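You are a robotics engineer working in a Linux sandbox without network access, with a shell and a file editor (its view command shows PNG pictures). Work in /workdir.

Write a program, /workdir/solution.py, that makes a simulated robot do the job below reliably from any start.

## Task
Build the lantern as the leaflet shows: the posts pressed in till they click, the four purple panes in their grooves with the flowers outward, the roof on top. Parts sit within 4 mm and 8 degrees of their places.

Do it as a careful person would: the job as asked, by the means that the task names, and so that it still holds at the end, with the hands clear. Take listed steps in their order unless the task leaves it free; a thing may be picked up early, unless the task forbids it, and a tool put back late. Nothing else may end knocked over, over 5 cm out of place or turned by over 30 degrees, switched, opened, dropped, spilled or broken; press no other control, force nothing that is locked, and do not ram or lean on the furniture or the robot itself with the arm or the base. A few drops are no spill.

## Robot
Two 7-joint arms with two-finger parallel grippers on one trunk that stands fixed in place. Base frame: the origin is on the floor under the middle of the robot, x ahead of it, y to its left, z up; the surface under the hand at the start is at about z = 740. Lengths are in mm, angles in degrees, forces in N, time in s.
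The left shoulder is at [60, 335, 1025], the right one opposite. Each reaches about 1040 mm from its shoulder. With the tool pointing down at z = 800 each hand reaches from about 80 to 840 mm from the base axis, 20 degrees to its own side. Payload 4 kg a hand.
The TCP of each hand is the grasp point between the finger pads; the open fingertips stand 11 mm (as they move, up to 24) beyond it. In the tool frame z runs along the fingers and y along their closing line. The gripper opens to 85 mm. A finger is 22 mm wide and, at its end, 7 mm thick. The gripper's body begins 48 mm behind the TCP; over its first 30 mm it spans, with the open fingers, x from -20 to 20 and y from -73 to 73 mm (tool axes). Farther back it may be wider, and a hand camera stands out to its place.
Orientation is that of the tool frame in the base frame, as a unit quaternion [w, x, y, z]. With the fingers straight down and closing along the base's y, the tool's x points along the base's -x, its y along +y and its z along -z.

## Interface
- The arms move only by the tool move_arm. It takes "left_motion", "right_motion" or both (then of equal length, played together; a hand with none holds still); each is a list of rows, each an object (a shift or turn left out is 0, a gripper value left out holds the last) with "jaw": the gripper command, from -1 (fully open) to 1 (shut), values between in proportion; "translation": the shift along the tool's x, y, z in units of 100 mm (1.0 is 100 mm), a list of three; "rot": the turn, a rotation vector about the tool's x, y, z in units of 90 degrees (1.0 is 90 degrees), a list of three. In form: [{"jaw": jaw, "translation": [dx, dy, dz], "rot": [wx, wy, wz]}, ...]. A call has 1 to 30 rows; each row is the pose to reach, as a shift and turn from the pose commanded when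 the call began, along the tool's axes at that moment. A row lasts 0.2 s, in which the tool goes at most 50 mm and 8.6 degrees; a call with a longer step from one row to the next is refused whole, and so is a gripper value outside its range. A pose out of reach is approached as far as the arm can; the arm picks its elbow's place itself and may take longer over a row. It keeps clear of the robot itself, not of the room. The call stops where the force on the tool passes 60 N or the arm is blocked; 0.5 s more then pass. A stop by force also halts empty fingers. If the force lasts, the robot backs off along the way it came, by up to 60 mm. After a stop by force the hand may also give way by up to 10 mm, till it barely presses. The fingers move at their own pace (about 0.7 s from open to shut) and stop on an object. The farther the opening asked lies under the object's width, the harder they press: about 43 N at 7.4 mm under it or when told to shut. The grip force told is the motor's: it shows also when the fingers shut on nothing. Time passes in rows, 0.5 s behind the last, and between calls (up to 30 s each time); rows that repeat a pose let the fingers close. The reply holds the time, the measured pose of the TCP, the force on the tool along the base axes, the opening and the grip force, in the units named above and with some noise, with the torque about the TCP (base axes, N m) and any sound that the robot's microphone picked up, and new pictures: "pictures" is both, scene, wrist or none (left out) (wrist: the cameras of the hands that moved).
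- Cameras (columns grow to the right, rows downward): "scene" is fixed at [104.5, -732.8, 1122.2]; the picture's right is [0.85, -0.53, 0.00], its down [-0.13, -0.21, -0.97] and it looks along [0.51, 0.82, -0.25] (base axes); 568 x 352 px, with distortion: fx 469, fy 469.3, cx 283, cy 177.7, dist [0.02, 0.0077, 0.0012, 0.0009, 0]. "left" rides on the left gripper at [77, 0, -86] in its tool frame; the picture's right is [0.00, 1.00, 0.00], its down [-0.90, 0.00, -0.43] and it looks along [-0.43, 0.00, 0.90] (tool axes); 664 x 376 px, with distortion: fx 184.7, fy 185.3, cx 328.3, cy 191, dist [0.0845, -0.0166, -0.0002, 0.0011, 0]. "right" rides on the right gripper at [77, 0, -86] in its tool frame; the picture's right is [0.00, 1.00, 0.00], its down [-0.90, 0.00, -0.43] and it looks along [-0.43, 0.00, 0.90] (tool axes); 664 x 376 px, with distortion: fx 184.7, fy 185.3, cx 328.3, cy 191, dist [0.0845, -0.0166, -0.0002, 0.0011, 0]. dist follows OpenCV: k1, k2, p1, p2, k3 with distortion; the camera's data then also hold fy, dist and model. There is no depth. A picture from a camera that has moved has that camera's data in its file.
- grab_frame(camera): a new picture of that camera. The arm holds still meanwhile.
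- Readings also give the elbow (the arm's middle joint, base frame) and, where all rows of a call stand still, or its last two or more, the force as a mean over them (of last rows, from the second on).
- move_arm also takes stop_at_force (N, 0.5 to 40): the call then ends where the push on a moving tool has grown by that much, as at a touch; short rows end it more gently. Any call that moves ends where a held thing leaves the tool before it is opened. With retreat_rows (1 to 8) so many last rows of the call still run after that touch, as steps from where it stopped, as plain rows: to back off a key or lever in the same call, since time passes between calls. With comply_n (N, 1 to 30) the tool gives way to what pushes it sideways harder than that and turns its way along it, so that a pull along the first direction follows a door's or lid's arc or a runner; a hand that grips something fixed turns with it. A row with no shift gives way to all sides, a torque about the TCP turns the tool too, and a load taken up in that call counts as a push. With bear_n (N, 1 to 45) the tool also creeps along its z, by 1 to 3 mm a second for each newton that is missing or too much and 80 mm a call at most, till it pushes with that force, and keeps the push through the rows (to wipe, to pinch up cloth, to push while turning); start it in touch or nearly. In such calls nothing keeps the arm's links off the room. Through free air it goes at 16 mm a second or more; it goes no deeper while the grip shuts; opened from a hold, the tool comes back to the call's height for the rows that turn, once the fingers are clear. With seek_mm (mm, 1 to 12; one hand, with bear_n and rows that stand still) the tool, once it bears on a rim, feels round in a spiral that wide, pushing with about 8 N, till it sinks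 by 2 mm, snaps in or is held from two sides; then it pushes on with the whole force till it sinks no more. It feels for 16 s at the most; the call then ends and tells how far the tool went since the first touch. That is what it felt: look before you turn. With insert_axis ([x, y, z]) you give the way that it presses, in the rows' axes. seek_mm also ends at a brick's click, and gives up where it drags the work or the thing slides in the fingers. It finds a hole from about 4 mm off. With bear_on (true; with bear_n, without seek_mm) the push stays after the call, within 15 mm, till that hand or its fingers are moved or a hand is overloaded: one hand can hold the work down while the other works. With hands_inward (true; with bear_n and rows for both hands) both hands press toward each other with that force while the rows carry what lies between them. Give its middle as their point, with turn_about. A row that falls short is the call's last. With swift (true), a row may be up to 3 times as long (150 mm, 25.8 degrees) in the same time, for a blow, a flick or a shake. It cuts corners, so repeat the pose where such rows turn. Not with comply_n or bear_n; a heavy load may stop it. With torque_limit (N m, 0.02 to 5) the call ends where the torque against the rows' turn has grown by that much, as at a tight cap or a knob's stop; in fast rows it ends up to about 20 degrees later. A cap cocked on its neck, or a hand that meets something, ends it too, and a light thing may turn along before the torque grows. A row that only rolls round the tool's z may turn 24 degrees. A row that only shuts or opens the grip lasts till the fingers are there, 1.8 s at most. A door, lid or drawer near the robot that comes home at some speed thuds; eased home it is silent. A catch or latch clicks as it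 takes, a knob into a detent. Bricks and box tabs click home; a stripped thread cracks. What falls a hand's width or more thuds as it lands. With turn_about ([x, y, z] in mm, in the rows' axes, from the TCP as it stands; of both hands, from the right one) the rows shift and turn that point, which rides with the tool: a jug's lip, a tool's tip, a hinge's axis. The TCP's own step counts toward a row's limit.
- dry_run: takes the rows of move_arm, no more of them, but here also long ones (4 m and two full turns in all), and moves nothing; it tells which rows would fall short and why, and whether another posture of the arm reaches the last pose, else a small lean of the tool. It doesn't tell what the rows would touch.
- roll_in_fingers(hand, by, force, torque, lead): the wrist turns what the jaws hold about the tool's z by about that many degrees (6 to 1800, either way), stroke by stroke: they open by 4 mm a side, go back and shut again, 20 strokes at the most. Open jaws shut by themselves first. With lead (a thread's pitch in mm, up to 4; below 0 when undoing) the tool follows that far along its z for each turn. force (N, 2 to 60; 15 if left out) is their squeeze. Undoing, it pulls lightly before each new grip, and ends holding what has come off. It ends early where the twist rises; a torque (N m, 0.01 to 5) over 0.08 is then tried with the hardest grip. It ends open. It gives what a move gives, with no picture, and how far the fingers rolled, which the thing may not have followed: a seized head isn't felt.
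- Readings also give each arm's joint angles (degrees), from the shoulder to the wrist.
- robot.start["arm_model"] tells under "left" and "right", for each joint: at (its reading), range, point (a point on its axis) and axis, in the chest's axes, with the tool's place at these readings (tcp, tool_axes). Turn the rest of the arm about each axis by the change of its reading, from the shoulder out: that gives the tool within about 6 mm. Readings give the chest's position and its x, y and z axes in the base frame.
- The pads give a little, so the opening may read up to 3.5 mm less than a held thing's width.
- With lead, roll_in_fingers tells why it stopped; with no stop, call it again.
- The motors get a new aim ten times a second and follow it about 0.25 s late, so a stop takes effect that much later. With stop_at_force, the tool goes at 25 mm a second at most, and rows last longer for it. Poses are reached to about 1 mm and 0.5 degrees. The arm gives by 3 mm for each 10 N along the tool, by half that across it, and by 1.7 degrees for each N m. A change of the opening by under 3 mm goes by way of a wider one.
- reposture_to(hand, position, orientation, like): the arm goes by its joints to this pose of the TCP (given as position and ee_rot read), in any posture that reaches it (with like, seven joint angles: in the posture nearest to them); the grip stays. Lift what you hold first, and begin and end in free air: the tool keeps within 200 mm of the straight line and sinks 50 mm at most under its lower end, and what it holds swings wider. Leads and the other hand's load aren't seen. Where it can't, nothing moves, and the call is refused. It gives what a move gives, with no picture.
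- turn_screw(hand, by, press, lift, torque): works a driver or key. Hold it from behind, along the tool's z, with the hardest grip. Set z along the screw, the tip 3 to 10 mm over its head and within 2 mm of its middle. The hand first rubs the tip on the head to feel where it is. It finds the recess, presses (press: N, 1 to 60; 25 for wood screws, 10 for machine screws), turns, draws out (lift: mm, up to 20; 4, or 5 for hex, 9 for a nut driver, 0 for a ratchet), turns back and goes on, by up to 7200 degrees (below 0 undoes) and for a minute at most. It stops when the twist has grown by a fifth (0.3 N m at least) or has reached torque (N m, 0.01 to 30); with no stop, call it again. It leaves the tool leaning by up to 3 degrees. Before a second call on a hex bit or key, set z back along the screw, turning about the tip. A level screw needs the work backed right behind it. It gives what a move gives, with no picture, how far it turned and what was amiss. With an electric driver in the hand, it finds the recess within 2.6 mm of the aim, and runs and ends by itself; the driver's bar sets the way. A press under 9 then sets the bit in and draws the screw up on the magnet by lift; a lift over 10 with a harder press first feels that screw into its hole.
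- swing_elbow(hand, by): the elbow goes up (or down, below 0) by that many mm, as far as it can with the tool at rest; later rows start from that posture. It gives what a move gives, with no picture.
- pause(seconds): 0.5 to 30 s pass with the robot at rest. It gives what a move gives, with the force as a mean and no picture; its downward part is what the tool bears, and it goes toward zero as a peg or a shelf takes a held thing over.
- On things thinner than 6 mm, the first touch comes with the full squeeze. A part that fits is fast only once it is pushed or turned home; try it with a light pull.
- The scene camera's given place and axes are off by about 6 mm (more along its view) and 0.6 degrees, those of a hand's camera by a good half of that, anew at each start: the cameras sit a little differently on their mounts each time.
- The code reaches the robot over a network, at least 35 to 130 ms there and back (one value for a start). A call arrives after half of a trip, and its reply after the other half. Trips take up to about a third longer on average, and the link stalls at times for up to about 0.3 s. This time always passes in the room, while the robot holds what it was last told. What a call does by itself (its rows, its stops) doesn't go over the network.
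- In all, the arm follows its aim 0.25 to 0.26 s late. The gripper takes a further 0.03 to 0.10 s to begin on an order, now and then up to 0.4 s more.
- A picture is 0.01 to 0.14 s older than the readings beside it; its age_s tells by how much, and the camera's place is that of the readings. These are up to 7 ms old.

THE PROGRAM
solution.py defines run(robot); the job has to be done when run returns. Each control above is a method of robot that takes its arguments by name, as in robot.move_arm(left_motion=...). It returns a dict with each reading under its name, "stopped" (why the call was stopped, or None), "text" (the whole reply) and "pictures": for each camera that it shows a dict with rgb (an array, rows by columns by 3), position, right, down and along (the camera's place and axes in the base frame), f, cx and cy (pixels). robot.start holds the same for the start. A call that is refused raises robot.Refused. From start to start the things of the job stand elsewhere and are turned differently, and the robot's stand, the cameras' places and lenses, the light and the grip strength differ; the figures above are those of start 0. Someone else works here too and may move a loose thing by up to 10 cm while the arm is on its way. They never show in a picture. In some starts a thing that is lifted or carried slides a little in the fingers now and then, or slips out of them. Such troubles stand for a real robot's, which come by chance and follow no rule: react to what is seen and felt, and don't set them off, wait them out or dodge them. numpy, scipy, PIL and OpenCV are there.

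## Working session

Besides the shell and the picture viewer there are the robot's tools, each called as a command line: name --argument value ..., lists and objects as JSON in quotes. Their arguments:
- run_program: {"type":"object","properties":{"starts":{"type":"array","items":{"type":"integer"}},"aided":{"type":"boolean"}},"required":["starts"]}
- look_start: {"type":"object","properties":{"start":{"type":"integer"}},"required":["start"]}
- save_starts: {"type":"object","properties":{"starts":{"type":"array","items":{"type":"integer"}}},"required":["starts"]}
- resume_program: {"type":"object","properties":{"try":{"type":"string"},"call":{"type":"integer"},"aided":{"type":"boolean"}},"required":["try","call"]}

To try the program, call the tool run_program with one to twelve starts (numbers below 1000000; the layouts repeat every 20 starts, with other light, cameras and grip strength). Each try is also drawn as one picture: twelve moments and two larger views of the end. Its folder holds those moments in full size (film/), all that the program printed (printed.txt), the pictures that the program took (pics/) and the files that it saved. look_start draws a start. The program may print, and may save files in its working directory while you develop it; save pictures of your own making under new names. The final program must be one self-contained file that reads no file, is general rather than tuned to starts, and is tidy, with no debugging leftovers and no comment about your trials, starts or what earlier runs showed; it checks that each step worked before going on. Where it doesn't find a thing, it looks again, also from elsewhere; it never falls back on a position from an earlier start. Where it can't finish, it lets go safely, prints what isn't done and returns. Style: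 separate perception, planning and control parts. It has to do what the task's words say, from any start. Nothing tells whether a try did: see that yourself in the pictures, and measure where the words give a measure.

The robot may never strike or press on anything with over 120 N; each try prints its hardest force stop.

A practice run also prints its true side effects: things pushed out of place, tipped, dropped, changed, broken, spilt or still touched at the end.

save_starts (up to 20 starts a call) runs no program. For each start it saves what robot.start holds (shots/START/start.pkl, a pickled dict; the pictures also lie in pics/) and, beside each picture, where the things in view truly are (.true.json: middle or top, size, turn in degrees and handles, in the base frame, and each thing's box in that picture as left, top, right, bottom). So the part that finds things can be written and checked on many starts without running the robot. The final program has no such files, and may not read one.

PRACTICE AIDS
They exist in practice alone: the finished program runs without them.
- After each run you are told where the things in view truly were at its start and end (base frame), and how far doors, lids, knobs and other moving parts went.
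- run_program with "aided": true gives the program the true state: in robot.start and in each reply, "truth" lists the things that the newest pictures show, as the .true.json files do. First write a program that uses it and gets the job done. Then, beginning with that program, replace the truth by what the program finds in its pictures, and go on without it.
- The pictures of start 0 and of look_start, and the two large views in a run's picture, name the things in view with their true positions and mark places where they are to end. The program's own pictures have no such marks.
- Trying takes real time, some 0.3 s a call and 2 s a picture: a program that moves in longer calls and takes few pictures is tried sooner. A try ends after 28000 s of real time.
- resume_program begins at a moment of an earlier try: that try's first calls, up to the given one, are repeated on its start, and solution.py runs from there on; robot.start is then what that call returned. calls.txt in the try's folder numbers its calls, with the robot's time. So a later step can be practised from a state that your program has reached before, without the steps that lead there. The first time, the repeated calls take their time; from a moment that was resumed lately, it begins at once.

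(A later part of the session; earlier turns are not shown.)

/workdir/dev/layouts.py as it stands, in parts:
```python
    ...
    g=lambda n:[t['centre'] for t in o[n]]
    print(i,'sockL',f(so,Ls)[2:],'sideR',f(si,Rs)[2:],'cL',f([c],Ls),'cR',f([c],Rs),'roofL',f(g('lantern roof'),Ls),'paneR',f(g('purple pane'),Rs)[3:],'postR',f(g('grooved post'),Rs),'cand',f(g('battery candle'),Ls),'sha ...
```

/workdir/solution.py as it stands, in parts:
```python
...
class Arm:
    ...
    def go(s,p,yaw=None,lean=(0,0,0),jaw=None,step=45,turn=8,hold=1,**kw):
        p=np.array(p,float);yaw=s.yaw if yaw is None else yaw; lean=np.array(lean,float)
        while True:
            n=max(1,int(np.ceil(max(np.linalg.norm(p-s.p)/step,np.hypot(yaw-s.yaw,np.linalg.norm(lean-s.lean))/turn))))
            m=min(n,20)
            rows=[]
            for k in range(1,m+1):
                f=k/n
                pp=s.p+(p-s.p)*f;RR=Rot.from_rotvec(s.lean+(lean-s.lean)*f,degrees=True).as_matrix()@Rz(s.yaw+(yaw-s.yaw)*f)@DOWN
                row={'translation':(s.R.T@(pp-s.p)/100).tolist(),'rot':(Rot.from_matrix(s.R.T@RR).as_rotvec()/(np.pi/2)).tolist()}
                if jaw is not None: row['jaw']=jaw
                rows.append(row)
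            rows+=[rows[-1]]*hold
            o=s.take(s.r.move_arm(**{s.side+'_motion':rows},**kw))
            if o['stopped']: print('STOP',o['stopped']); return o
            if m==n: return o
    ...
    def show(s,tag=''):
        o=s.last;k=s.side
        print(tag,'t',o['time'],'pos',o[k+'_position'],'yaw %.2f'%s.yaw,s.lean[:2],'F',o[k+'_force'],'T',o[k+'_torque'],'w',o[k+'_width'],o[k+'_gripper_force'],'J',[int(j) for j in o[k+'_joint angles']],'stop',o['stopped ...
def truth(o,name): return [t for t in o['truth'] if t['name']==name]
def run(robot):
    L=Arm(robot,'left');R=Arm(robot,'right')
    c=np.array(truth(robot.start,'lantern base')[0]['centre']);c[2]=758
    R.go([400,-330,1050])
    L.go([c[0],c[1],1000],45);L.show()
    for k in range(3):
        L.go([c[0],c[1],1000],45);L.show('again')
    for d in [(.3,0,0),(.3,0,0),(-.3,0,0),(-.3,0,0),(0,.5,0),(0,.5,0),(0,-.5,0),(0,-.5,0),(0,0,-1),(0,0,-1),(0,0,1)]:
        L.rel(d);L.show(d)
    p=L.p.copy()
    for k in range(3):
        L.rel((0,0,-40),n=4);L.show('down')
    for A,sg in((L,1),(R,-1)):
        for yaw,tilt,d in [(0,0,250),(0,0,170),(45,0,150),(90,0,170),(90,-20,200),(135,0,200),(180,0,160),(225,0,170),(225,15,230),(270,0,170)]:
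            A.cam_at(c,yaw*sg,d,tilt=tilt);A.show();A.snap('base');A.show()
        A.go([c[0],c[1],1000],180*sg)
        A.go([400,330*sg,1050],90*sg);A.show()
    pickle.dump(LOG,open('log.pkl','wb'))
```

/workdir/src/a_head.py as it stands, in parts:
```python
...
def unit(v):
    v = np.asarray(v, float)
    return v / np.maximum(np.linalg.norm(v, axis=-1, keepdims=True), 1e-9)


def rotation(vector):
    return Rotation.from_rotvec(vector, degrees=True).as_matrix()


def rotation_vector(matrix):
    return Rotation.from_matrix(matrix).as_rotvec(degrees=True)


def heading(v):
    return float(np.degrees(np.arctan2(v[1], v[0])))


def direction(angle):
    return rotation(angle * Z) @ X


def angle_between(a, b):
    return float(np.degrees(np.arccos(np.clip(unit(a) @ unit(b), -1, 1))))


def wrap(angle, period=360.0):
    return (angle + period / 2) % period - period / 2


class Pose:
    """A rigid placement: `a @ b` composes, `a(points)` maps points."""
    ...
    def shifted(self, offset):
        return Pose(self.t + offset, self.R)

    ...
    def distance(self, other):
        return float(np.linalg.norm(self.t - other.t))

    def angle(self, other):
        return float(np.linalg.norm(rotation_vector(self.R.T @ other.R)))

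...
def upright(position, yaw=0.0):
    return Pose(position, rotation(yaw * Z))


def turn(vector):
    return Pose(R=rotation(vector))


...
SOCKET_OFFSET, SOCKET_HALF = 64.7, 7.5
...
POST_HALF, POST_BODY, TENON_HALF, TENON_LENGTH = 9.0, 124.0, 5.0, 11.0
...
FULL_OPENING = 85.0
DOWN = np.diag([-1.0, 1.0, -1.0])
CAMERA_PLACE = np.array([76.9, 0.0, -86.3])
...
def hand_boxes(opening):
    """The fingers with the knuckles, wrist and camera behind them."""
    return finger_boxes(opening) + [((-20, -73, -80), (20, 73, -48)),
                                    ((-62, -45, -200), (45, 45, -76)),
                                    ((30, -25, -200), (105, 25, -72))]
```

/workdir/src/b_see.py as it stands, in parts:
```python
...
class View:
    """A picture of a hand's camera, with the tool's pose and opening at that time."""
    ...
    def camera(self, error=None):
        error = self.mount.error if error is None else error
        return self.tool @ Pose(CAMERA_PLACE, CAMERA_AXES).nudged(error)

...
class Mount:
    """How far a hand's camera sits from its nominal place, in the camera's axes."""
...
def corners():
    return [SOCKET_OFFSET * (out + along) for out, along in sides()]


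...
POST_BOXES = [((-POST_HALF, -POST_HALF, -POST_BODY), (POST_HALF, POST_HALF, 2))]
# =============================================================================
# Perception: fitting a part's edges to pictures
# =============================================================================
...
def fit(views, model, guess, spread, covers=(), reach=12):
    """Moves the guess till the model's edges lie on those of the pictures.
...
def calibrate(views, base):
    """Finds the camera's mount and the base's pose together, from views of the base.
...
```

View /workdir/v/a.png

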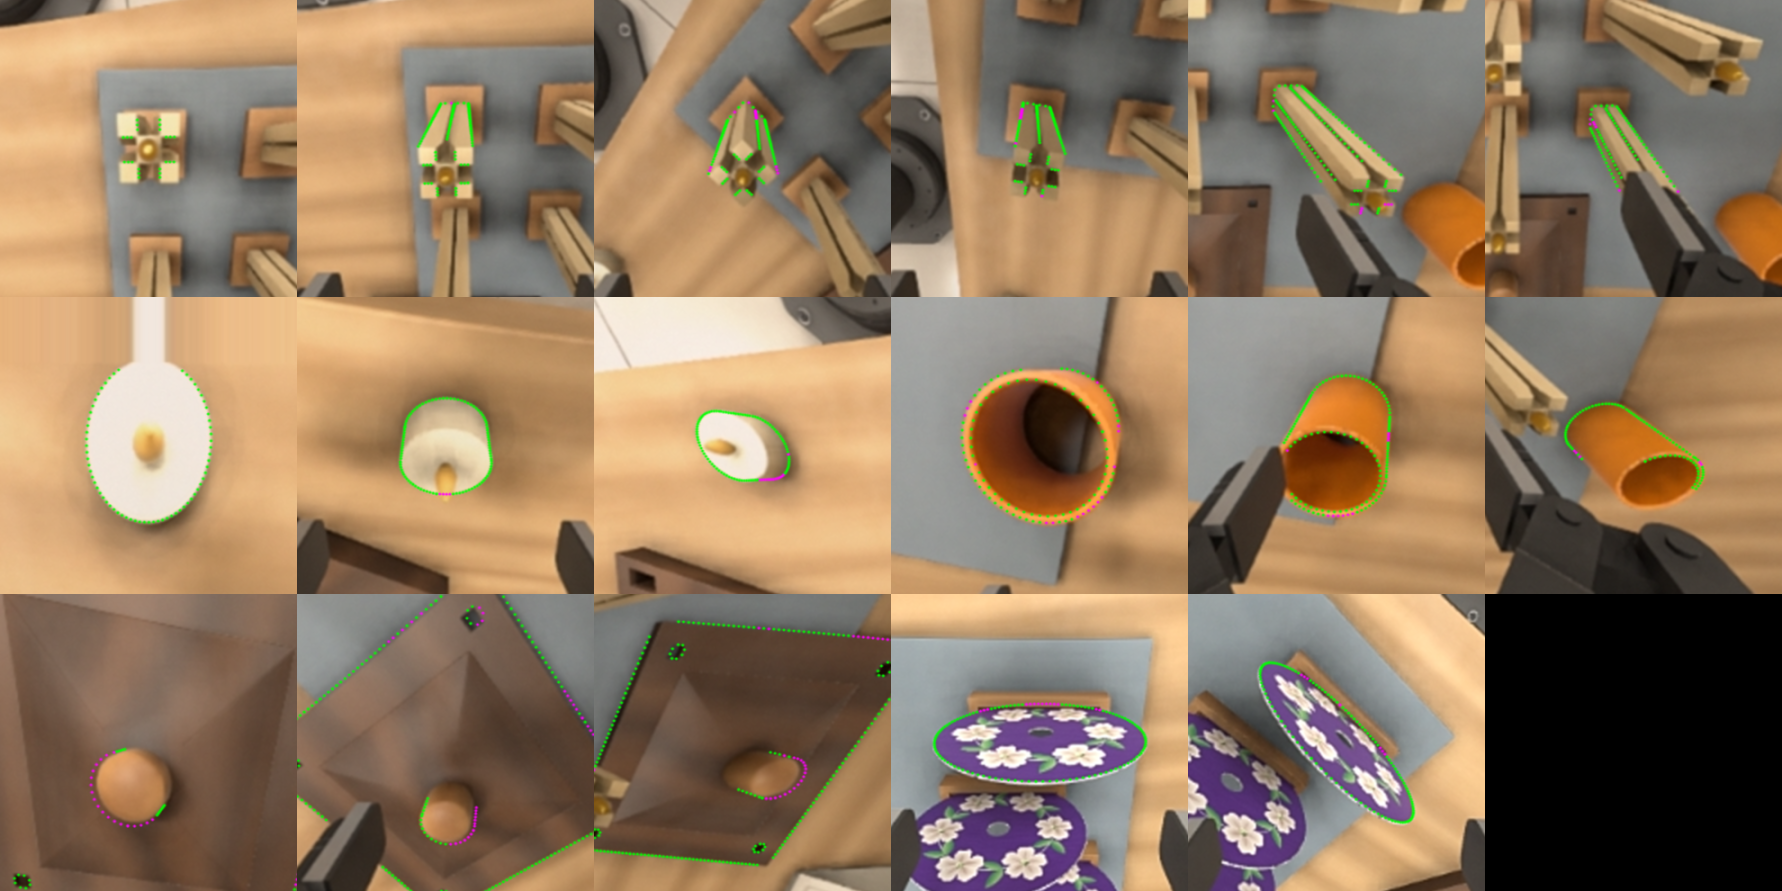

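```bash
cd /workdir; cat > src/d_plan.py <<'E'

# =============================================================================
# Planning
# =============================================================================

def tool_pose(position, yaw, lean=(0, 0, 0)):
    return Pose(position, rotation(lean) @ rotation(yaw * Z) @ DOWN)


def yaw_and_lean(tool):
    """Splits a tool's orientation into a yaw and a lean from straight down."""
    lean = unit(np.cross(-Z, tool.R[:, 2])) * angle_between(-Z, tool.R[:, 2])
    return heading((rotation(-lean) @ tool.R @ DOWN)[:, 0]), lean


class Workspace:
    """What one arm reaches, and how its last joint has to stand for a pose."""

    def __init__(self, start, side):
        model = start["arm_model"][side]
        chest = Pose(start["chest position"], np.array(start["chest axes"], float).T)
        shoulder, elbow, wrist = (np.array(model["point"][k], float) for k in (1, 3, 5))
        upper, fore = np.linalg.norm(elbow - shoulder), np.linalg.norm(wrist - elbow)
        fold = np.radians(model["range"][3][1])
        self.sign = 1 if side == "left" else -1
        self.shoulder = chest(shoulder)
        self.hand_length = float(np.linalg.norm(np.array(model["tcp"]) - wrist))
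        self.farthest = upper + fore - 10
        self.nearest = np.sqrt(upper ** 2 + fore ** 2 + 2 * upper * fore * np.cos(fold)) + 8

    def to_wrist(self, tool):
        return tool.t - self.hand_length * tool.R[:, 2] - self.shoulder

    def margin(self, tool):
        """How far inside the arm's reach the pose lies."""
        stretch = np.linalg.norm(self.to_wrist(tool))
        return min(self.farthest - stretch, stretch - self.nearest)

    def headroom(self, tool):
        """How much higher the tool could go from this pose."""
        v = self.to_wrist(tool)
        return np.sqrt(max(self.farthest ** 2 - v[0] ** 2 - v[1] ** 2, 0)) - v[2]

    def roll(self, tool):
        """The last joint's angle for the pose, roughly."""
        return wrap(180 - self.sign * (yaw_and_lean(tool)[0] - heading(self.to_wrist(tool))))

    def unwound_yaw(self, tool, roll=None):
        """The tool's yaw, counted so that the last joint never passes its stop."""
        roll = self.roll(tool) if roll is None else roll
        rough = heading(self.to_wrist(tool)) + self.sign * (180 - roll)
        return rough + wrap(yaw_and_lean(tool)[0] - rough)

    def strain(self, tool):
        """A cost that is high near the arm's limits and lowest with the camera to the side."""
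        roll = self.roll(tool)
        return (max(0, abs(roll) - 140) * 1.5 + max(0, 8 - self.margin(tool)) * 3
                + abs(roll - 100) / 100)


def clearance(tool, opening, obstacles):
    """The least distance from the hand to the obstacle points."""
    if not len(obstacles):
        return np.inf
    local = tool.inverse()(obstacles)
    return min(np.linalg.norm(np.maximum(np.maximum(low - local, local - high), 0), axis=1).min()
               for low, high in map(np.array, hand_boxes(opening)))


def route(space, start, goal, height):
    """Waypoints up, across at the height or as near it as the arm reaches, and down."""
    height = max(height, goal.t[2])
    count = max(1, int(np.linalg.norm((goal.t - start.t)[:2]) / 35))
    points = []
    for share in np.linspace(0, 1, count + 1):
        point = start.t + share * (goal.t - start.t)
        room = min(space.headroom(Pose(point, end.R)) for end in (start, goal))
        point[2] = min(max(height, start.t[2]) if share == 0 else height, point[2] + max(room, 0))
        points.append((point, share))
    return points + [(goal.t, 1.0)]

E
cat > src/e_ctl.py <<'E'

# =============================================================================
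# Control
# =============================================================================

class Trouble(Exception):
    """A step did not go as planned."""


class Lost(Trouble):
    """The part is no longer in the fingers."""


class Hand:
    """One arm with its gripper and camera. All moves start from the measured pose."""

    def __init__(self, robot, side):
        self.robot, self.side = robot, side
        self.space = Workspace(robot.start, side)
        self.mount = Mount()
        self.holding = None
        self._note(robot.start)

    def _note(self, reply):
        w, x, y, z = reply[f"{self.side}_ee_rot"]
        self.reply = reply
        self.pose = Pose(reply[f"{self.side}_position"], Rotation.from_quat([x, y, z, w]).as_matrix())
        self.opening = reply[f"{self.side}_width"]
        self.force = np.array(reply.get(f"{self.side}_mean force", reply[f"{self.side}_force"]))
        self.roll = reply[f"{self.side}_joint angles"][6]

    def _send(self, poses, opening=None, **options):
        """Plays the poses as one call; tells whether it ran to its end."""
        inverse = self.pose.inverse()
        rows = []
        for pose in poses:
            step = inverse @ pose
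            rows.append({"translation": (step.t / 100).tolist(), "rot": (rotation_vector(step.R) / 90).tolist()})
            if opening is not None:
                rows[-1]["jaw"] = float(np.clip(1 - 2 * opening / FULL_OPENING, -1, 1))
        self._note(self.robot.move_arm(**{f"{self.side}_motion": rows}, **options))
        stopped = self.reply["stopped"]
        if stopped and "left the tool" in stopped:
            raise Lost(stopped)
        return not stopped

    def _rows(self, waypoints, goal, pace):
        """Poses a row apart through the waypoints, each a point and a share of the turn to the goal."""
        first = np.r_[self.space.unwound_yaw(self.pose, self.roll), yaw_and_lean(self.pose)[1]]
        last = np.r_[self.space.unwound_yaw(goal), yaw_and_lean(goal)[1]]
        if self.pose.angle(goal) < 20 and self.pose.distance(goal) < 150:
            last[0] = first[0] + wrap(last[0] - first[0])
        states = np.array([np.r_[self.pose.t, first]]
                          + [np.r_[point, first + share * (last - first)] for point, share in waypoints])
        steps = np.diff(states, axis=0)
        lengths = np.maximum(np.linalg.norm(steps[:, :3], axis=1) / pace,
                             np.linalg.norm(steps[:, 3:], axis=1) / 7.5)
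        poses = []
        for state, step, length in zip(states, steps, lengths):
            count = int(np.ceil(length - .05))
            for k in range(1, count + 1):
                s = state + step * k / count
                poses.append(tool_pose(s[:3], s[3], s[4:]))
        return poses or [goal]

    def _follow(self, poses, opening=None, picture=False, **options):
        for k in range(0, len(poses), 22):
            rows, is_last = poses[k:k + 22], k + 22 >= len(poses)
            if is_last and picture:
                options["pictures"] = "wrist"
            if not self._send(rows + rows[-1:] * (2 if is_last and picture else 1), opening, **options):
                return False
        return True

    def _arrive(self, poses, opening, picture):
        if not self._follow(poses, opening, picture):
            raise Trouble(f"the {self.side} arm was stopped: {self.reply['stopped']}")
        if self.pose.distance(poses[-1]) > 10 or self.pose.angle(poses[-1]) > 5:
            raise Trouble(f"the {self.side} arm fell short of its goal")
        return self._view() if picture else None

    def _view(self):
        return View(self.reply["pictures"][self.side], self.pose.t, self.opening, self.mount)

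    def go(self, goal, pace=40, opening=None, picture=False):
        """Straight to the goal; gives the view from there if asked for one."""
        return self._arrive(self._rows([(goal.t, 1.0)], goal, pace), opening, picture)

    def travel(self, goal, height, opening=None, picture=False):
        """To the goal by way of a safe height."""
        waypoints = route(self.space, self.pose, goal, height)
        return self._arrive(self._rows(waypoints, goal, 40), opening, picture)

    def look(self):
        return self._arrive([self.pose], None, True)

    def settle(self, goal, tolerance, tries=5):
        """Corrects the pose till it is within the tolerance across."""
        for _ in range(tries):
            self.go(goal, pace=12)
            if np.linalg.norm((self.pose.t - goal.t)[:2]) < tolerance:
                break

    def feel(self, offset, force, pace):
        """Moves by the offset till the push has grown by the force; tells whether it touched."""
        count = int(np.ceil(np.linalg.norm(offset) / pace))
        poses = [self.pose.shifted(np.array(offset) * k / count) for k in range(1, count + 1)]
        return not self._follow(poses, stop_at_force=force)

    def press(self, force, rows=5, **options):
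        """Pushes straight down with the force."""
        self._send([self.pose] * rows, bear_n=force, **options)

    def set_opening(self, opening):
        self._send([self.pose] * 3, opening)

    def take_posture(self, goal):
        """Goes to the goal with the elbow up."""
        x, y, z, w = Rotation.from_matrix(goal.R).as_quat()
        bearing = -self.space.sign * heading(self.space.to_wrist(goal))
        self._note(self.robot.reposture_to(
            hand=self.side, position=goal.t.tolist(), orientation=[w, x, y, z],
            like=[bearing, 5, 0, 100, 0, 75, self.space.roll(goal)]))

E
cat > dev/wrap.py <<'E'

# ---- development wrapper
import time as _time, pickle as _pickle, traceback as _tb
np.set_printoptions(precision=2, suppress=True, linewidth=200)
class _Budget(BaseException): pass
class _Proxy:
    def __init__(s, robot, calls, secs):
        s._r = robot; s.start = robot.start; s.Refused = robot.Refused
        s.log = [('start', {}, s._strip(robot.start))]; s.n = 0; s.calls = calls; s.end = _time.time() + secs
    def _strip(s, o):
        o = dict(o)
        if o.get('pictures'):
            o['pictures'] = {c: {k: (cv2.imencode('.png', v)[1] if k == 'rgb' else v) for k, v in p.items()} for c, p in o['pictures'].items()}
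        return o
    def __getattr__(s, name):
        f = getattr(s._r, name)
        def g(**kw):
            s.n += 1
            if s.n > s.calls or _time.time() > s.end: raise _Budget()
            o = f(**kw); s.last = o
            s.log.append((name, kw, s._strip(o) if isinstance(o, dict) else o))
            if isinstance(o, dict) and 'sound' in o.get('text', ''):
                print('   SOUND', s.n, [l for l in o['text'].split('\n') if 'sound' in l])
            return o
        return g
PX = [None]
def dbg(*a):
    p = PX[0]
    print('[%d %.0f]' % (p.n, getattr(p, 'last', p.start).get('time', 0)), *[('(%s y%.1f t%.1f)' % (np.round(x.t, 1), x.yaw, x.tilt) if isinstance(x, Pose) else round(float(x), 2) if isinstance(x, (float, np.floating)) else x) for x in a])
_run = run
def run(robot):
    p = PX[0] = _Proxy(robot, CALLS, SECS); t = _time.time()
    try: _run(p)
    except _Budget: print('BUDGET')
    except Exception: print(_tb.format_exc())
    _pickle.dump(p.log, open('log.pkl', 'wb'))
    print('calls', p.n, 'wall', round(_time.time() - t), 'cpu', round(_time.process_time()))
E
cat > dev/job1.py <<'E'
CALLS,SECS=330,1300
def true(robot,name):
    out=[]
    for t in robot.start['truth']:
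        if t['name']==name: out.append(t)
    return out
def pick_yaw(hand,poses): return min(poses,key=hand.space.strain)
def park(h): return tool_pose([340,420*h.space.sign,1080],75*h.space.sign)
def run(robot):
    L,R=Hand(robot,'left'),Hand(robot,'right')
    for h in (R,L):
        h.take_posture(park(h));dbg('park',h.pose,h.reply[h.side+'_joint angles'])
    b=true(robot,'lantern base')[0];base=upright([*b['centre'][:2],758],b['yaw'])
    SV={}
    for h in (R,L):
        s=h.space.sign
        if s>0: pts=[([480,450,1085],90),([480,230,1085],90),([440,40,1085],10)]
        else: pts=[([380,-280,1085],-90),([600,-280,1040],-90),([500,-100,1085],-90)]
        V=[h.go(tool_pose(p,y),picture=True) for p,y in pts]
        az=heading(base.t-h.space.shoulder)
        for rel,lean in ((70,18),(170,0),(280,18)):
            g=tool_pose([0,0,0],az+s*rel,-lean*direction(az+90))
            g.t=base.t+[0,0,0]-200*unit(g.R@[-.25,0,1])-g.R@CAMERA_PLACE
            V.append(h.go(g,picture=True));dbg('cal',h.pose,h.reply[h.side+'_joint angles'])
        bb,sup=calibrate(V,base);dbg(h.side,bb,h.mount.error,np.array(sup));SV[h.side]=V
        if h is R: h.travel(park(h),1000)
    base=bb
    posts=[upright([*t['centre'][:2],884],t['yaw']) for t in true(robot,'grooved post')]
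    socks=sorted(corners(),key=lambda c:-np.linalg.norm((base(c)-L.space.shoulder)[:2]))
    placed=[]
    BS=(5,5,.05,.02,.02,4)
    def hold_fit(v,model,held,sp):
        f=fit([v],model,v.tool@held,sp,reach=8);return v.tool.inverse()@f.pose,f.support
    def covers(extra=()): return [(base@Pose(c+POST_BODY*Z),POST_BOXES) for c in placed]+list(extra)
    def refit(v,extra=()):
        f=fit([v],base_edges,base,BS,covers(extra));dbg(' base',f.pose,f.support,len(f.probes[0].points));return f.pose
    def rep(tag,h): dbg(tag,h.pose,'F',h.force,'w',h.opening,h.reply['stopped'])
    for c,post in zip(socks,posts):
        grip=Pose([0,0,-12],DOWN)
        post=min((post@turn(90*k*Z) for k in range(4)),key=lambda p:L.space.strain(p@grip))
        v=L.travel((post@grip).shifted(60*Z),950,opening=38,picture=True)
        f=fit([v],post_edges,post,(3,3,.5,.3,.3,3));post=f.pose;dbg('post',post,f.support)
        g=upright(post.t,post.yaw)@grip
        L.go(g.shifted(3*Z));L.settle(g,1.0,2);L.set_opening(0);rep('grip',L)
        held=L.pose.inverse()@post
        v=L.look();held,s=hold_fit(v,post_edges,held,(1,.5,.5,.3,.5,1));dbg(' held',held,rotation_vector(DOWN@held.R),s)
        v=L.go(L.pose.shifted(25*Z),pace=8,picture=True);rep('lift',L)
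        held,s=hold_fit(v,post_edges,held,(2,.5,2,.5,2,1));dbg(' held',held,rotation_vector(DOWN@held.R),s)
        k=min(range(4),key=lambda k:L.space.strain(base@upright(c+POST_BODY*Z,90*k)@held.inverse()))
        seat=lambda:base@upright(c+POST_BODY*Z,90*k)@held.inverse()
        v=L.travel(seat().shifted(25*Z),1040,picture=True)
        held,s=hold_fit(v,post_edges,held,(2,.5,2,.5,2,1));dbg(' held',held,rotation_vector(DOWN@held.R),s)
        base=refit(v,[(v.tool@held,POST_BOXES)])
        if not placed:
            R.travel(tool_pose(base(c)+[-60,-230,150],-90+heading([60,230]),-35*direction(heading([60,230])+90)) if 0 else tool_pose(base(c)+[0,-190,190],0,25*X),1000,picture=True);R.travel(park(R),1000)
        L.settle(seat().shifted(15*Z),.6);dbg(' settled',L.pose.t-seat().t)
        t=L.feel(-19*Z,8,1.5);rep(' feel',L);dbg(' rel',L.pose.t-seat().t,t)
        for F in (15,30,45):
            L.press(F);rep(' press',L);dbg(' rel',L.pose.t-seat().t)
            if 'click' in L.reply['text']: print(L.reply['text'],L.reply.keys())
        L.go(L.pose.shifted(3*Z));rep(' eased',L)
        L.set_opening(38)
        v=L.go(L.pose.shifted(60*Z),picture=True);placed.append(c)
        base=refit(v)
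        f=fit([v],post_edges,base@Pose(c+POST_BODY*Z),(2,2,3,1,1,2));dbg(' post in base',base.inverse()@f.pose,f.support)
    for name,model,zoff,gz,w,sp in (('battery candle',candle_edges,20,29,55,(4,4,1,3,3,.01)),('amber shade',shade_edges,30,50,72,(4,4,1,3,3,.01))):
        t=true(robot,name)[0];grip=Pose([0,0,gz],DOWN)
        obj=min((upright(np.array(t['centre'])-zoff*Z,a) for a in range(0,360,10)),key=lambda p:L.space.strain(p@grip))
        v=L.travel((obj@grip).shifted(70*Z),950,opening=w,picture=True)
        f=fit([v],model,obj,sp);obj=upright(f.pose.t,obj.yaw);dbg(name,f.pose,f.support)
        L.go((obj@grip).shifted(3*Z),pace=20);L.settle(obj@grip,1,2);L.set_opening(0);rep('grip',L)
        held=L.pose.inverse()@obj
        v=L.go(L.pose.shifted(25*Z),pace=8,picture=True)
        held,s=hold_fit(v,model,held,(2,.5,2,.5,2,.01));dbg(' held',held,rotation_vector(DOWN@held.R),s)
        k=min(range(4),key=lambda k:L.space.strain(base@upright([0,0,0],90*k)@held.inverse()))
        seat=lambda:base@upright([0,0,0],90*k)@held.inverse()
        v=L.travel(seat().shifted(55*Z),970,picture=True)
        held,s=hold_fit(v,model,held,(2,.5,2,.5,2,.01));dbg(' held',held,rotation_vector(DOWN@held.R),s)
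        base=refit(v)
        L.go(seat().shifted(25*Z),pace=15)
        L.settle(seat().shifted(9*Z),.5);dbg(' settled',L.pose.t-seat().t)
        t=L.feel(-14*Z,3,1.2);rep(' feel',L);dbg(' rel',L.pose.t-seat().t,t)
        L.press(8);rep(' press',L);dbg(' rel',L.pose.t-seat().t)
        L.set_opening(w)
        v=L.go(L.pose.shifted(70*Z),pace=20,picture=True);base=refit(v)
        f=fit([v],model,base,(2,2,3,3,3,.01));dbg(' in base',base.inverse()@f.pose,f.support)
    L.travel(tool_pose(base.t+[0,250,260],90+0,[0,0,0]),1000)
    L.go(tool_pose(base.t+[-130,200,260],30,[-15,-10,0]))
    ks=sorted(range(4),key=lambda k:-(base.R@direction(90*k))[0])
    for k,t in zip(ks,true(robot,'purple pane')):
        pane=upright(np.array(t['centre']),t['yaw']+180)
        if pane.R[0,1]>0: pane=pane@turn(180*Z)
        target=lambda:base@upright(SOCKET_OFFSET*direction(90*k)+60*Z,90*k-90)
        grip=min((upright([0,0,45],a)@Pose(R=DOWN) for a in (0,180)),key=lambda g:R.space.strain(pane@g)+R.space.strain(target()@g))
        v=R.travel((pane@grip).shifted(60*Z+55*pane.R[:,1]),950,opening=26,picture=True)
        f=fit([v],pane_edges,pane,(3,3,1,1,.01,3));pane=f.pose;dbg('pane',pane,f.support)
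        g=upright(pane.t,pane.yaw)@grip
        R.go(g.shifted(50*Z));R.go(g.shifted(3*Z),pace=20);R.settle(g,1,2);R.set_opening(0);rep('grip',R)
        held=R.pose.inverse()@upright(pane.t,pane.yaw);held=Pose([held.t[0],0,held.t[2]],grip.inverse().R)
        v=R.go(R.pose.shifted(30*Z),pace=8,picture=True)
        seat=lambda:target()@held.inverse()
        v=R.travel(seat().shifted(100*Z),1020,picture=True);base=refit(v)
        L.look()
        R.settle(seat().shifted(90*Z),.6);dbg(' settled',R.pose.t-seat().t)
        t=R.feel(-45*Z,5,3);rep(' feel',R);dbg(' rel',R.pose.t-seat().t,t)
        if not t: t=R.feel(-38*Z,5,5);rep(' feel',R);dbg(' rel',R.pose.t-seat().t,t)
        if not t: t=R.feel(-14*Z,4,1.2);rep(' feel',R);dbg(' rel',R.pose.t-seat().t,t)
        R.set_opening(22)
        v=R.go(R.pose.shifted(70*Z),pace=20,picture=True);base=refit(v)
    R.travel(park(R),1000)
    t=true(robot,'lantern roof')[0];grip=Pose([0,0,49],DOWN)
    obj=min((upright(np.array(t['centre'])-23*Z,t['yaw']+90*k) for k in range(4)),key=lambda p:L.space.strain(p@grip))
    v=L.travel((obj@grip).shifted(80*Z),980,opening=50,picture=True)
    f=fit([v],roof_edges,obj,(3,3,2,1,1,3));obj=f.pose;dbg('roof',obj,f.support)
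    L.go((obj@grip).shifted(3*Z),pace=20);L.settle(obj@grip,1,2);L.set_opening(0);rep('grip',L)
    held=L.pose.inverse()@obj
    v=L.go(L.pose.shifted(30*Z),pace=8,picture=True)
    held,s=hold_fit(v,roof_edges,held,(2,1,2,1,2,2));dbg(' held',held,rotation_vector(DOWN@held.R),s)
    k=min(range(4),key=lambda k:L.space.strain(base@upright(POST_BODY*Z,90*k)@held.inverse()))
    seat=lambda:base@upright(POST_BODY*Z,90*k)@held.inverse()
    side=min((seat().R[:,1]*a for a in (-1,1)),key=lambda d:d@(base.t-L.space.shoulder))
    v=L.travel(seat().shifted(35*Z+170*side),970,picture=True);base=refit(v,[(v.tool@held,[((-80,-80,0),(80,80,10))])])
    v=L.go(seat().shifted(30*Z),picture=True)
    held,s=hold_fit(v,roof_edges,held,(2,1,2,1,2,2));dbg(' held',held,rotation_vector(DOWN@held.R),s)
    L.settle(seat().shifted(13*Z),.5);dbg(' settled',L.pose.t-seat().t)
    t=L.feel(-18*Z,4,1.2);rep(' feel',L);dbg(' rel',L.pose.t-seat().t,t)
    L.press(10);rep(' press',L);dbg(' rel',L.pose.t-seat().t)
    L.set_opening(50)
    v=L.go(L.pose.shifted(80*Z),pace=20,picture=True)
    f=fit([v],roof_edges,base@Pose(POST_BODY*Z),(2,2,3,2,2,2));dbg(' in base',base.inverse()@f.pose,f.support)
    L.travel(tool_pose(base.t+[-130,200,260],30,[-15,-10,0]),1000,picture=True)
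E
cat src/a_head.py src/b_see.py src/d_plan.py src/e_ctl.py dev/job1.py dev/wrap.py > solution.py; python3 -c "import solution"
```

```text
(no output)
```

run_program --starts '[0]' --aided true

```text
start 0: the program ran to its end; ended at 103 s after 41 calls; force stops 0; side effects: none; picture: runs/006_start0/film.png
truly, at the start (base frame, mm): lantern base middle [542.0, 14.0, 751.0], turned -49.0 degrees; battery candle middle [382.0, 110.0, 760.0], turned -68.0 degrees; amber shade middle [611.0, 491.0, 778.0], turned 146.0 degrees; purple pane middle [434.0, -230.0, 812.0], turned -98.0 degrees; purple pane middle [500.0, -269.0, 812.0], turned -98.0 degrees; purple pane middle [573.0, -249.0, 812.0], turned -98.0 degrees; purple pane middle [638.0, -288.0, 812.0], turned -98.0 degrees; lantern roof middle [643.0, 267.0, 771.0], turned -5.0 degrees; grooved post middle [414.0, 372.0, 821.0], turned -97.0 degrees; grooved post middle [405.0, 297.0, 821.0], turned -97.0 degrees; grooved post middle [489.0, 363.0, 821.0], turned -97.0 degrees; grooved post middle [480.0, 288.0, 821.0], turned -97.0 degrees; pane board middle [542.0, -297.0, 754.0], turned -98.0 degrees; post board middle [536.0, 377.0, 750.0], turned -97.0 degrees; lantern leaflet middle [870.0, -34.0, 873.0], turned -85.0 degrees
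truly, at the end (base frame, mm): lantern base middle [544.0, 13.0, 751.0], turned -49.0 degrees; battery candle middle [382.0, 110.0, 760.0], turned -68.0 degrees; amber shade middle [611.0, 491.0, 778.0], turned 146.0 degrees; purple pane middle [434.0, -230.0, 812.0], turned -98.0 degrees; purple pane middle [500.0, -269.0, 812.0], turned -98.0 degrees; purple pane middle [573.0, -249.0, 812.0], turned -98.0 degrees; purple pane middle [638.0, -288.0, 812.0], turned -98.0 degrees; lantern roof middle [643.0, 267.0, 771.0], turned -5.0 degrees; grooved post middle [635.0, 7.0, 818.0], turned -140.0 degrees; grooved post middle [405.0, 297.0, 821.0], turned -97.0 degrees; grooved post middle [489.0, 363.0, 821.0], turned -97.0 degrees; grooved post middle [480.0, 288.0, 821.0], turned -97.0 degrees; lantern leaflet middle [870.0, -34.0, 873.0], turned -85.0 degrees; pane board middle [542.0, -297.0, 754.0], turned -98.0 degrees; post board middle [536.0, 377.0, 750.0], turned -97.0 degrees
79.9, 123.4]
[6 15] cal ([537.1 -26.7 865.8] y144.8 t162.0) [17.0, 36.9, -22.9, 97.2, 25.1, 32.3, 92.8]
[7 19] cal ([523.1  -4.5 864.5] y45.8 t179.9) [36.4, 43.9, 2.8, 75.4, -2.3, 60.9, 12.6]
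[8 23] cal ([502.8  20.4 861.8] y-64.0 t161.9) [57.7, 36.7, 29.2, 99.3, -32.3, 33.0, -75.7]
[8 23] right ([542.9  14.4 754.4] y-48.7 t0.0) [ 3.7   1.16  6.29 -0.24  0.33 -0.33] [0.88 0.7  0.78 0.95 0.82 0.97]
[14 42] cal ([537.3  51.  862.4] y-142.9 t162.0) [19.7, 34.6, -14.5, 100.2, 14.7, 28.8, 101.6]
[15 46] cal ([520.6  33.  866.4] y-43.6 t179.9) [40.0, 41.8, 12.9, 80.0, -9.8, 59.3, 18.3]
[16 50] cal ([503.8   6.9 863.3] y65.9 t161.7) [60.5, 36.4, 36.7, 102.8, -40.5, 33.9, -67.7]
[16 50] left ([542.   14.1 758.1] y-49.0 t0.0) [ 0.11  1.81 -3.9  -0.13  0.   -0.03] [0.   0.64 0.96 0.92 0.88 0.84]
[18 59] post ([414.4 372.5 884.1] y82.8 t0.1) 0.93
[22 64] grip ([414.3 372.5 872.2] y-97.1 t179.8) F [ 0.09 -0.08  0.25] w 18.1 None
[23 65]  held ([  0.2  -0.  -11.9] y179.9 t179.8) [-0.02 -0.23  0.12] 0.84
[24 67] lift ([413.5 370.7 896.1] y-97.1 t179.8) F [-0.02 -0.22 -0.05] w 18.1 None
[24 67]  held ([  0.6   0.1 -12. ] y179.6 t179.8) [-0.05 -0.21  0.36] 0.86
[25 72]  held ([  0.8   0.  -12.4] y179.5 t179.8) [ 0.05 -0.21  0.54] 0.93
[25 72]  base ([542.4  14.4 758.1] y-49.0 t0.0) 0.88 227
[34 90]  settled [-0.22  0.46 15.35]
[35 94]  feel ([634.3   8.4 869.4] y-139.7 t179.7) F [-1.3  1.7  4.7] w 18.1 None
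[35 94]  rel [ 0.08 -0.04 -0.25] False
[36 96]  press ([634.4   8.3 869.4] y-139.7 t179.7) F [-3.55  1.97 12.27] w 18.1 None
[36 96]  rel [ 0.18 -0.14 -0.25]
[37 97]  press ([635.3   8.  865.2] y-139.7 t179.6) F [-6.6   3.98 24.4 ] w 18.1 None
[37 97]  rel [ 1.08 -0.44 -4.45]
[38 99]  press ([636.9   7.8 844.2] y-139.6 t179.5) F [-4.96  3.71 26.5 ] w 18.1 None
[38 99]  rel [  2.68  -0.64 -25.45]
[39 100]  eased ([637.    7.6 844.2] y-139.8 t179.5) F [-5.9  5.  27.1] w 18.1 None
Traceback (most recent call last):
  File "solution.py", line 855, in run
    try: _run(p)
         ~~~~^^^
  File "solution.py", line 754, in run
    v=L.go(L.pose.shifted(60*Z),picture=True);placed.append(c)
  File "solution.py", line 654, in go
    return self._arrive(self._rows([(goal.t, 1.0)], goal, pace), opening, picture)
           ~~~~~~~~~~~~^^^^^^^^^^^^^^^^^^^^^^^^^^^^^^^^^^^^^^^^^^^^^^^^^^^^^^^^^^^
  File "solution.py", line 646, in _arrive
    raise Trouble(f"the {self.side} arm fell short of its goal")
<run_path>.Trouble: the left arm fell short of its goal

calls 41 wall 75 cpu 3
```

```bash
cd /workdir; cut -c1-200 runs/006_start0/printed.txt
```

```text
[1 4] park ([ 340.  -419.9 1080.4] y104.8 t179.7) [-22.9, -2.0, -4.3, 102.1, -0.4, 79.9, 123.5]
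[2 6] park ([ 339.8  420.1 1080.1] y-105.0 t179.8) [-19.4, -2.0, -1.1, 102.1, -0.3, 79.9, 123.4]
[6 15] cal ([537.1 -26.7 865.8] y144.8 t162.0) [17.0, 36.9, -22.9, 97.2, 25.1, 32.3, 92.8]
[7 19] cal ([523.1  -4.5 864.5] y45.8 t179.9) [36.4, 43.9, 2.8, 75.4, -2.3, 60.9, 12.6]
[8 23] cal ([502.8  20.4 861.8] y-64.0 t161.9) [57.7, 36.7, 29.2, 99.3, -32.3, 33.0, -75.7]
[8 23] right ([542.9  14.4 754.4] y-48.7 t0.0) [ 3.7   1.16  6.29 -0.24  0.33 -0.33] [0.88 0.7  0.78 0.95 0.82 0.97]
[14 42] cal ([537.3  51.  862.4] y-142.9 t162.0) [19.7, 34.6, -14.5, 100.2, 14.7, 28.8, 101.6]
[15 46] cal ([520.6  33.  866.4] y-43.6 t179.9) [40.0, 41.8, 12.9, 80.0, -9.8, 59.3, 18.3]
[16 50] cal ([503.8   6.9 863.3] y65.9 t161.7) [60.5, 36.4, 36.7, 102.8, -40.5, 33.9, -67.7]
[16 50] left ([542.   14.1 758.1] y-49.0 t0.0) [ 0.11  1.81 -3.9  -0.13  0.   -0.03] [0.   0.64 0.96 0.92 0.88 0.84]
[18 59] post ([414.4 372.5 884.1] y82.8 t0.1) 0.93
[22 64] grip ([414.3 372.5 872.2] y-97.1 t179.8) F [ 0.09 -0.08  0.25] w 18.1 None
[23 65]  held ([  0.2  -0.  -11.9] y179.9 t179.8) [-0.02 -0.23  0.12] 0.84
[24 67] lift ([413.5 370.7 896.1] y-97.1 t179.8) F [-0.02 -0.22 -0.05] w 18.1 None
[24 67]  held ([  0.6   0.1 -12. ] y179.6 t179.8) [-0.05 -0.21  0.36] 0.86
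[25 72]  held ([  0.8   0.  -12.4] y179.5 t179.8) [ 0.05 -0.21  0.54] 0.93
[25 72]  base ([542.4  14.4 758.1] y-49.0 t0.0) 0.88 227
[34 90]  settled [-0.22  0.46 15.35]
[35 94]  feel ([634.3   8.4 869.4] y-139.7 t179.7) F [-1.3  1.7  4.7] w 18.1 None
[35 94]  rel [ 0.08 -0.04 -0.25] False
[36 96]  press ([634.4   8.3 869.4] y-139.7 t179.7) F [-3.55  1.97 12.27] w 18.1 None
[36 96]  rel [ 0.18 -0.14 -0.25]
[37 97]  press ([635.3   8.  865.2] y-139.7 t179.6) F [-6.6   3.98 24.4 ] w 18.1 None
[37 97]  rel [ 1.08 -0.44 -4.45]
[38 99]  press ([636.9   7.8 844.2] y-139.6 t179.5) F [-4.96  3.71 26.5 ] w 18.1 None
[38 99]  rel [  2.68  -0.64 -25.45]
[39 100]  eased ([637.    7.6 844.2] y-139.8 t179.5) F [-5.9  5.  27.1] w 18.1 None
Traceback (most recent call last):
  File "solution.py", line 855, in run
    try: _run(p)
         ~~~~^^^
  File "solution.py", line 754, in run
    v=L.go(L.pose.shifted(60*Z),picture=True);placed.append(c)
  File "solution.py", line 654, in go
    return self._arrive(self._rows([(goal.t, 1.0)], goal, pace), opening, picture)
           ~~~~~~~~~~~~^^^^^^^^^^^^^^^^^^^^^^^^^^^^^^^^^^^^^^^^^^^^^^^^^^^^^^^^^^^
  File "solution.py", line 646, in _arrive
    raise Trouble(f"the {self.side} arm fell short of its goal")
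<run_path>.Trouble: the left arm fell short of its goal

calls 41 wall 75 cpu 3
```

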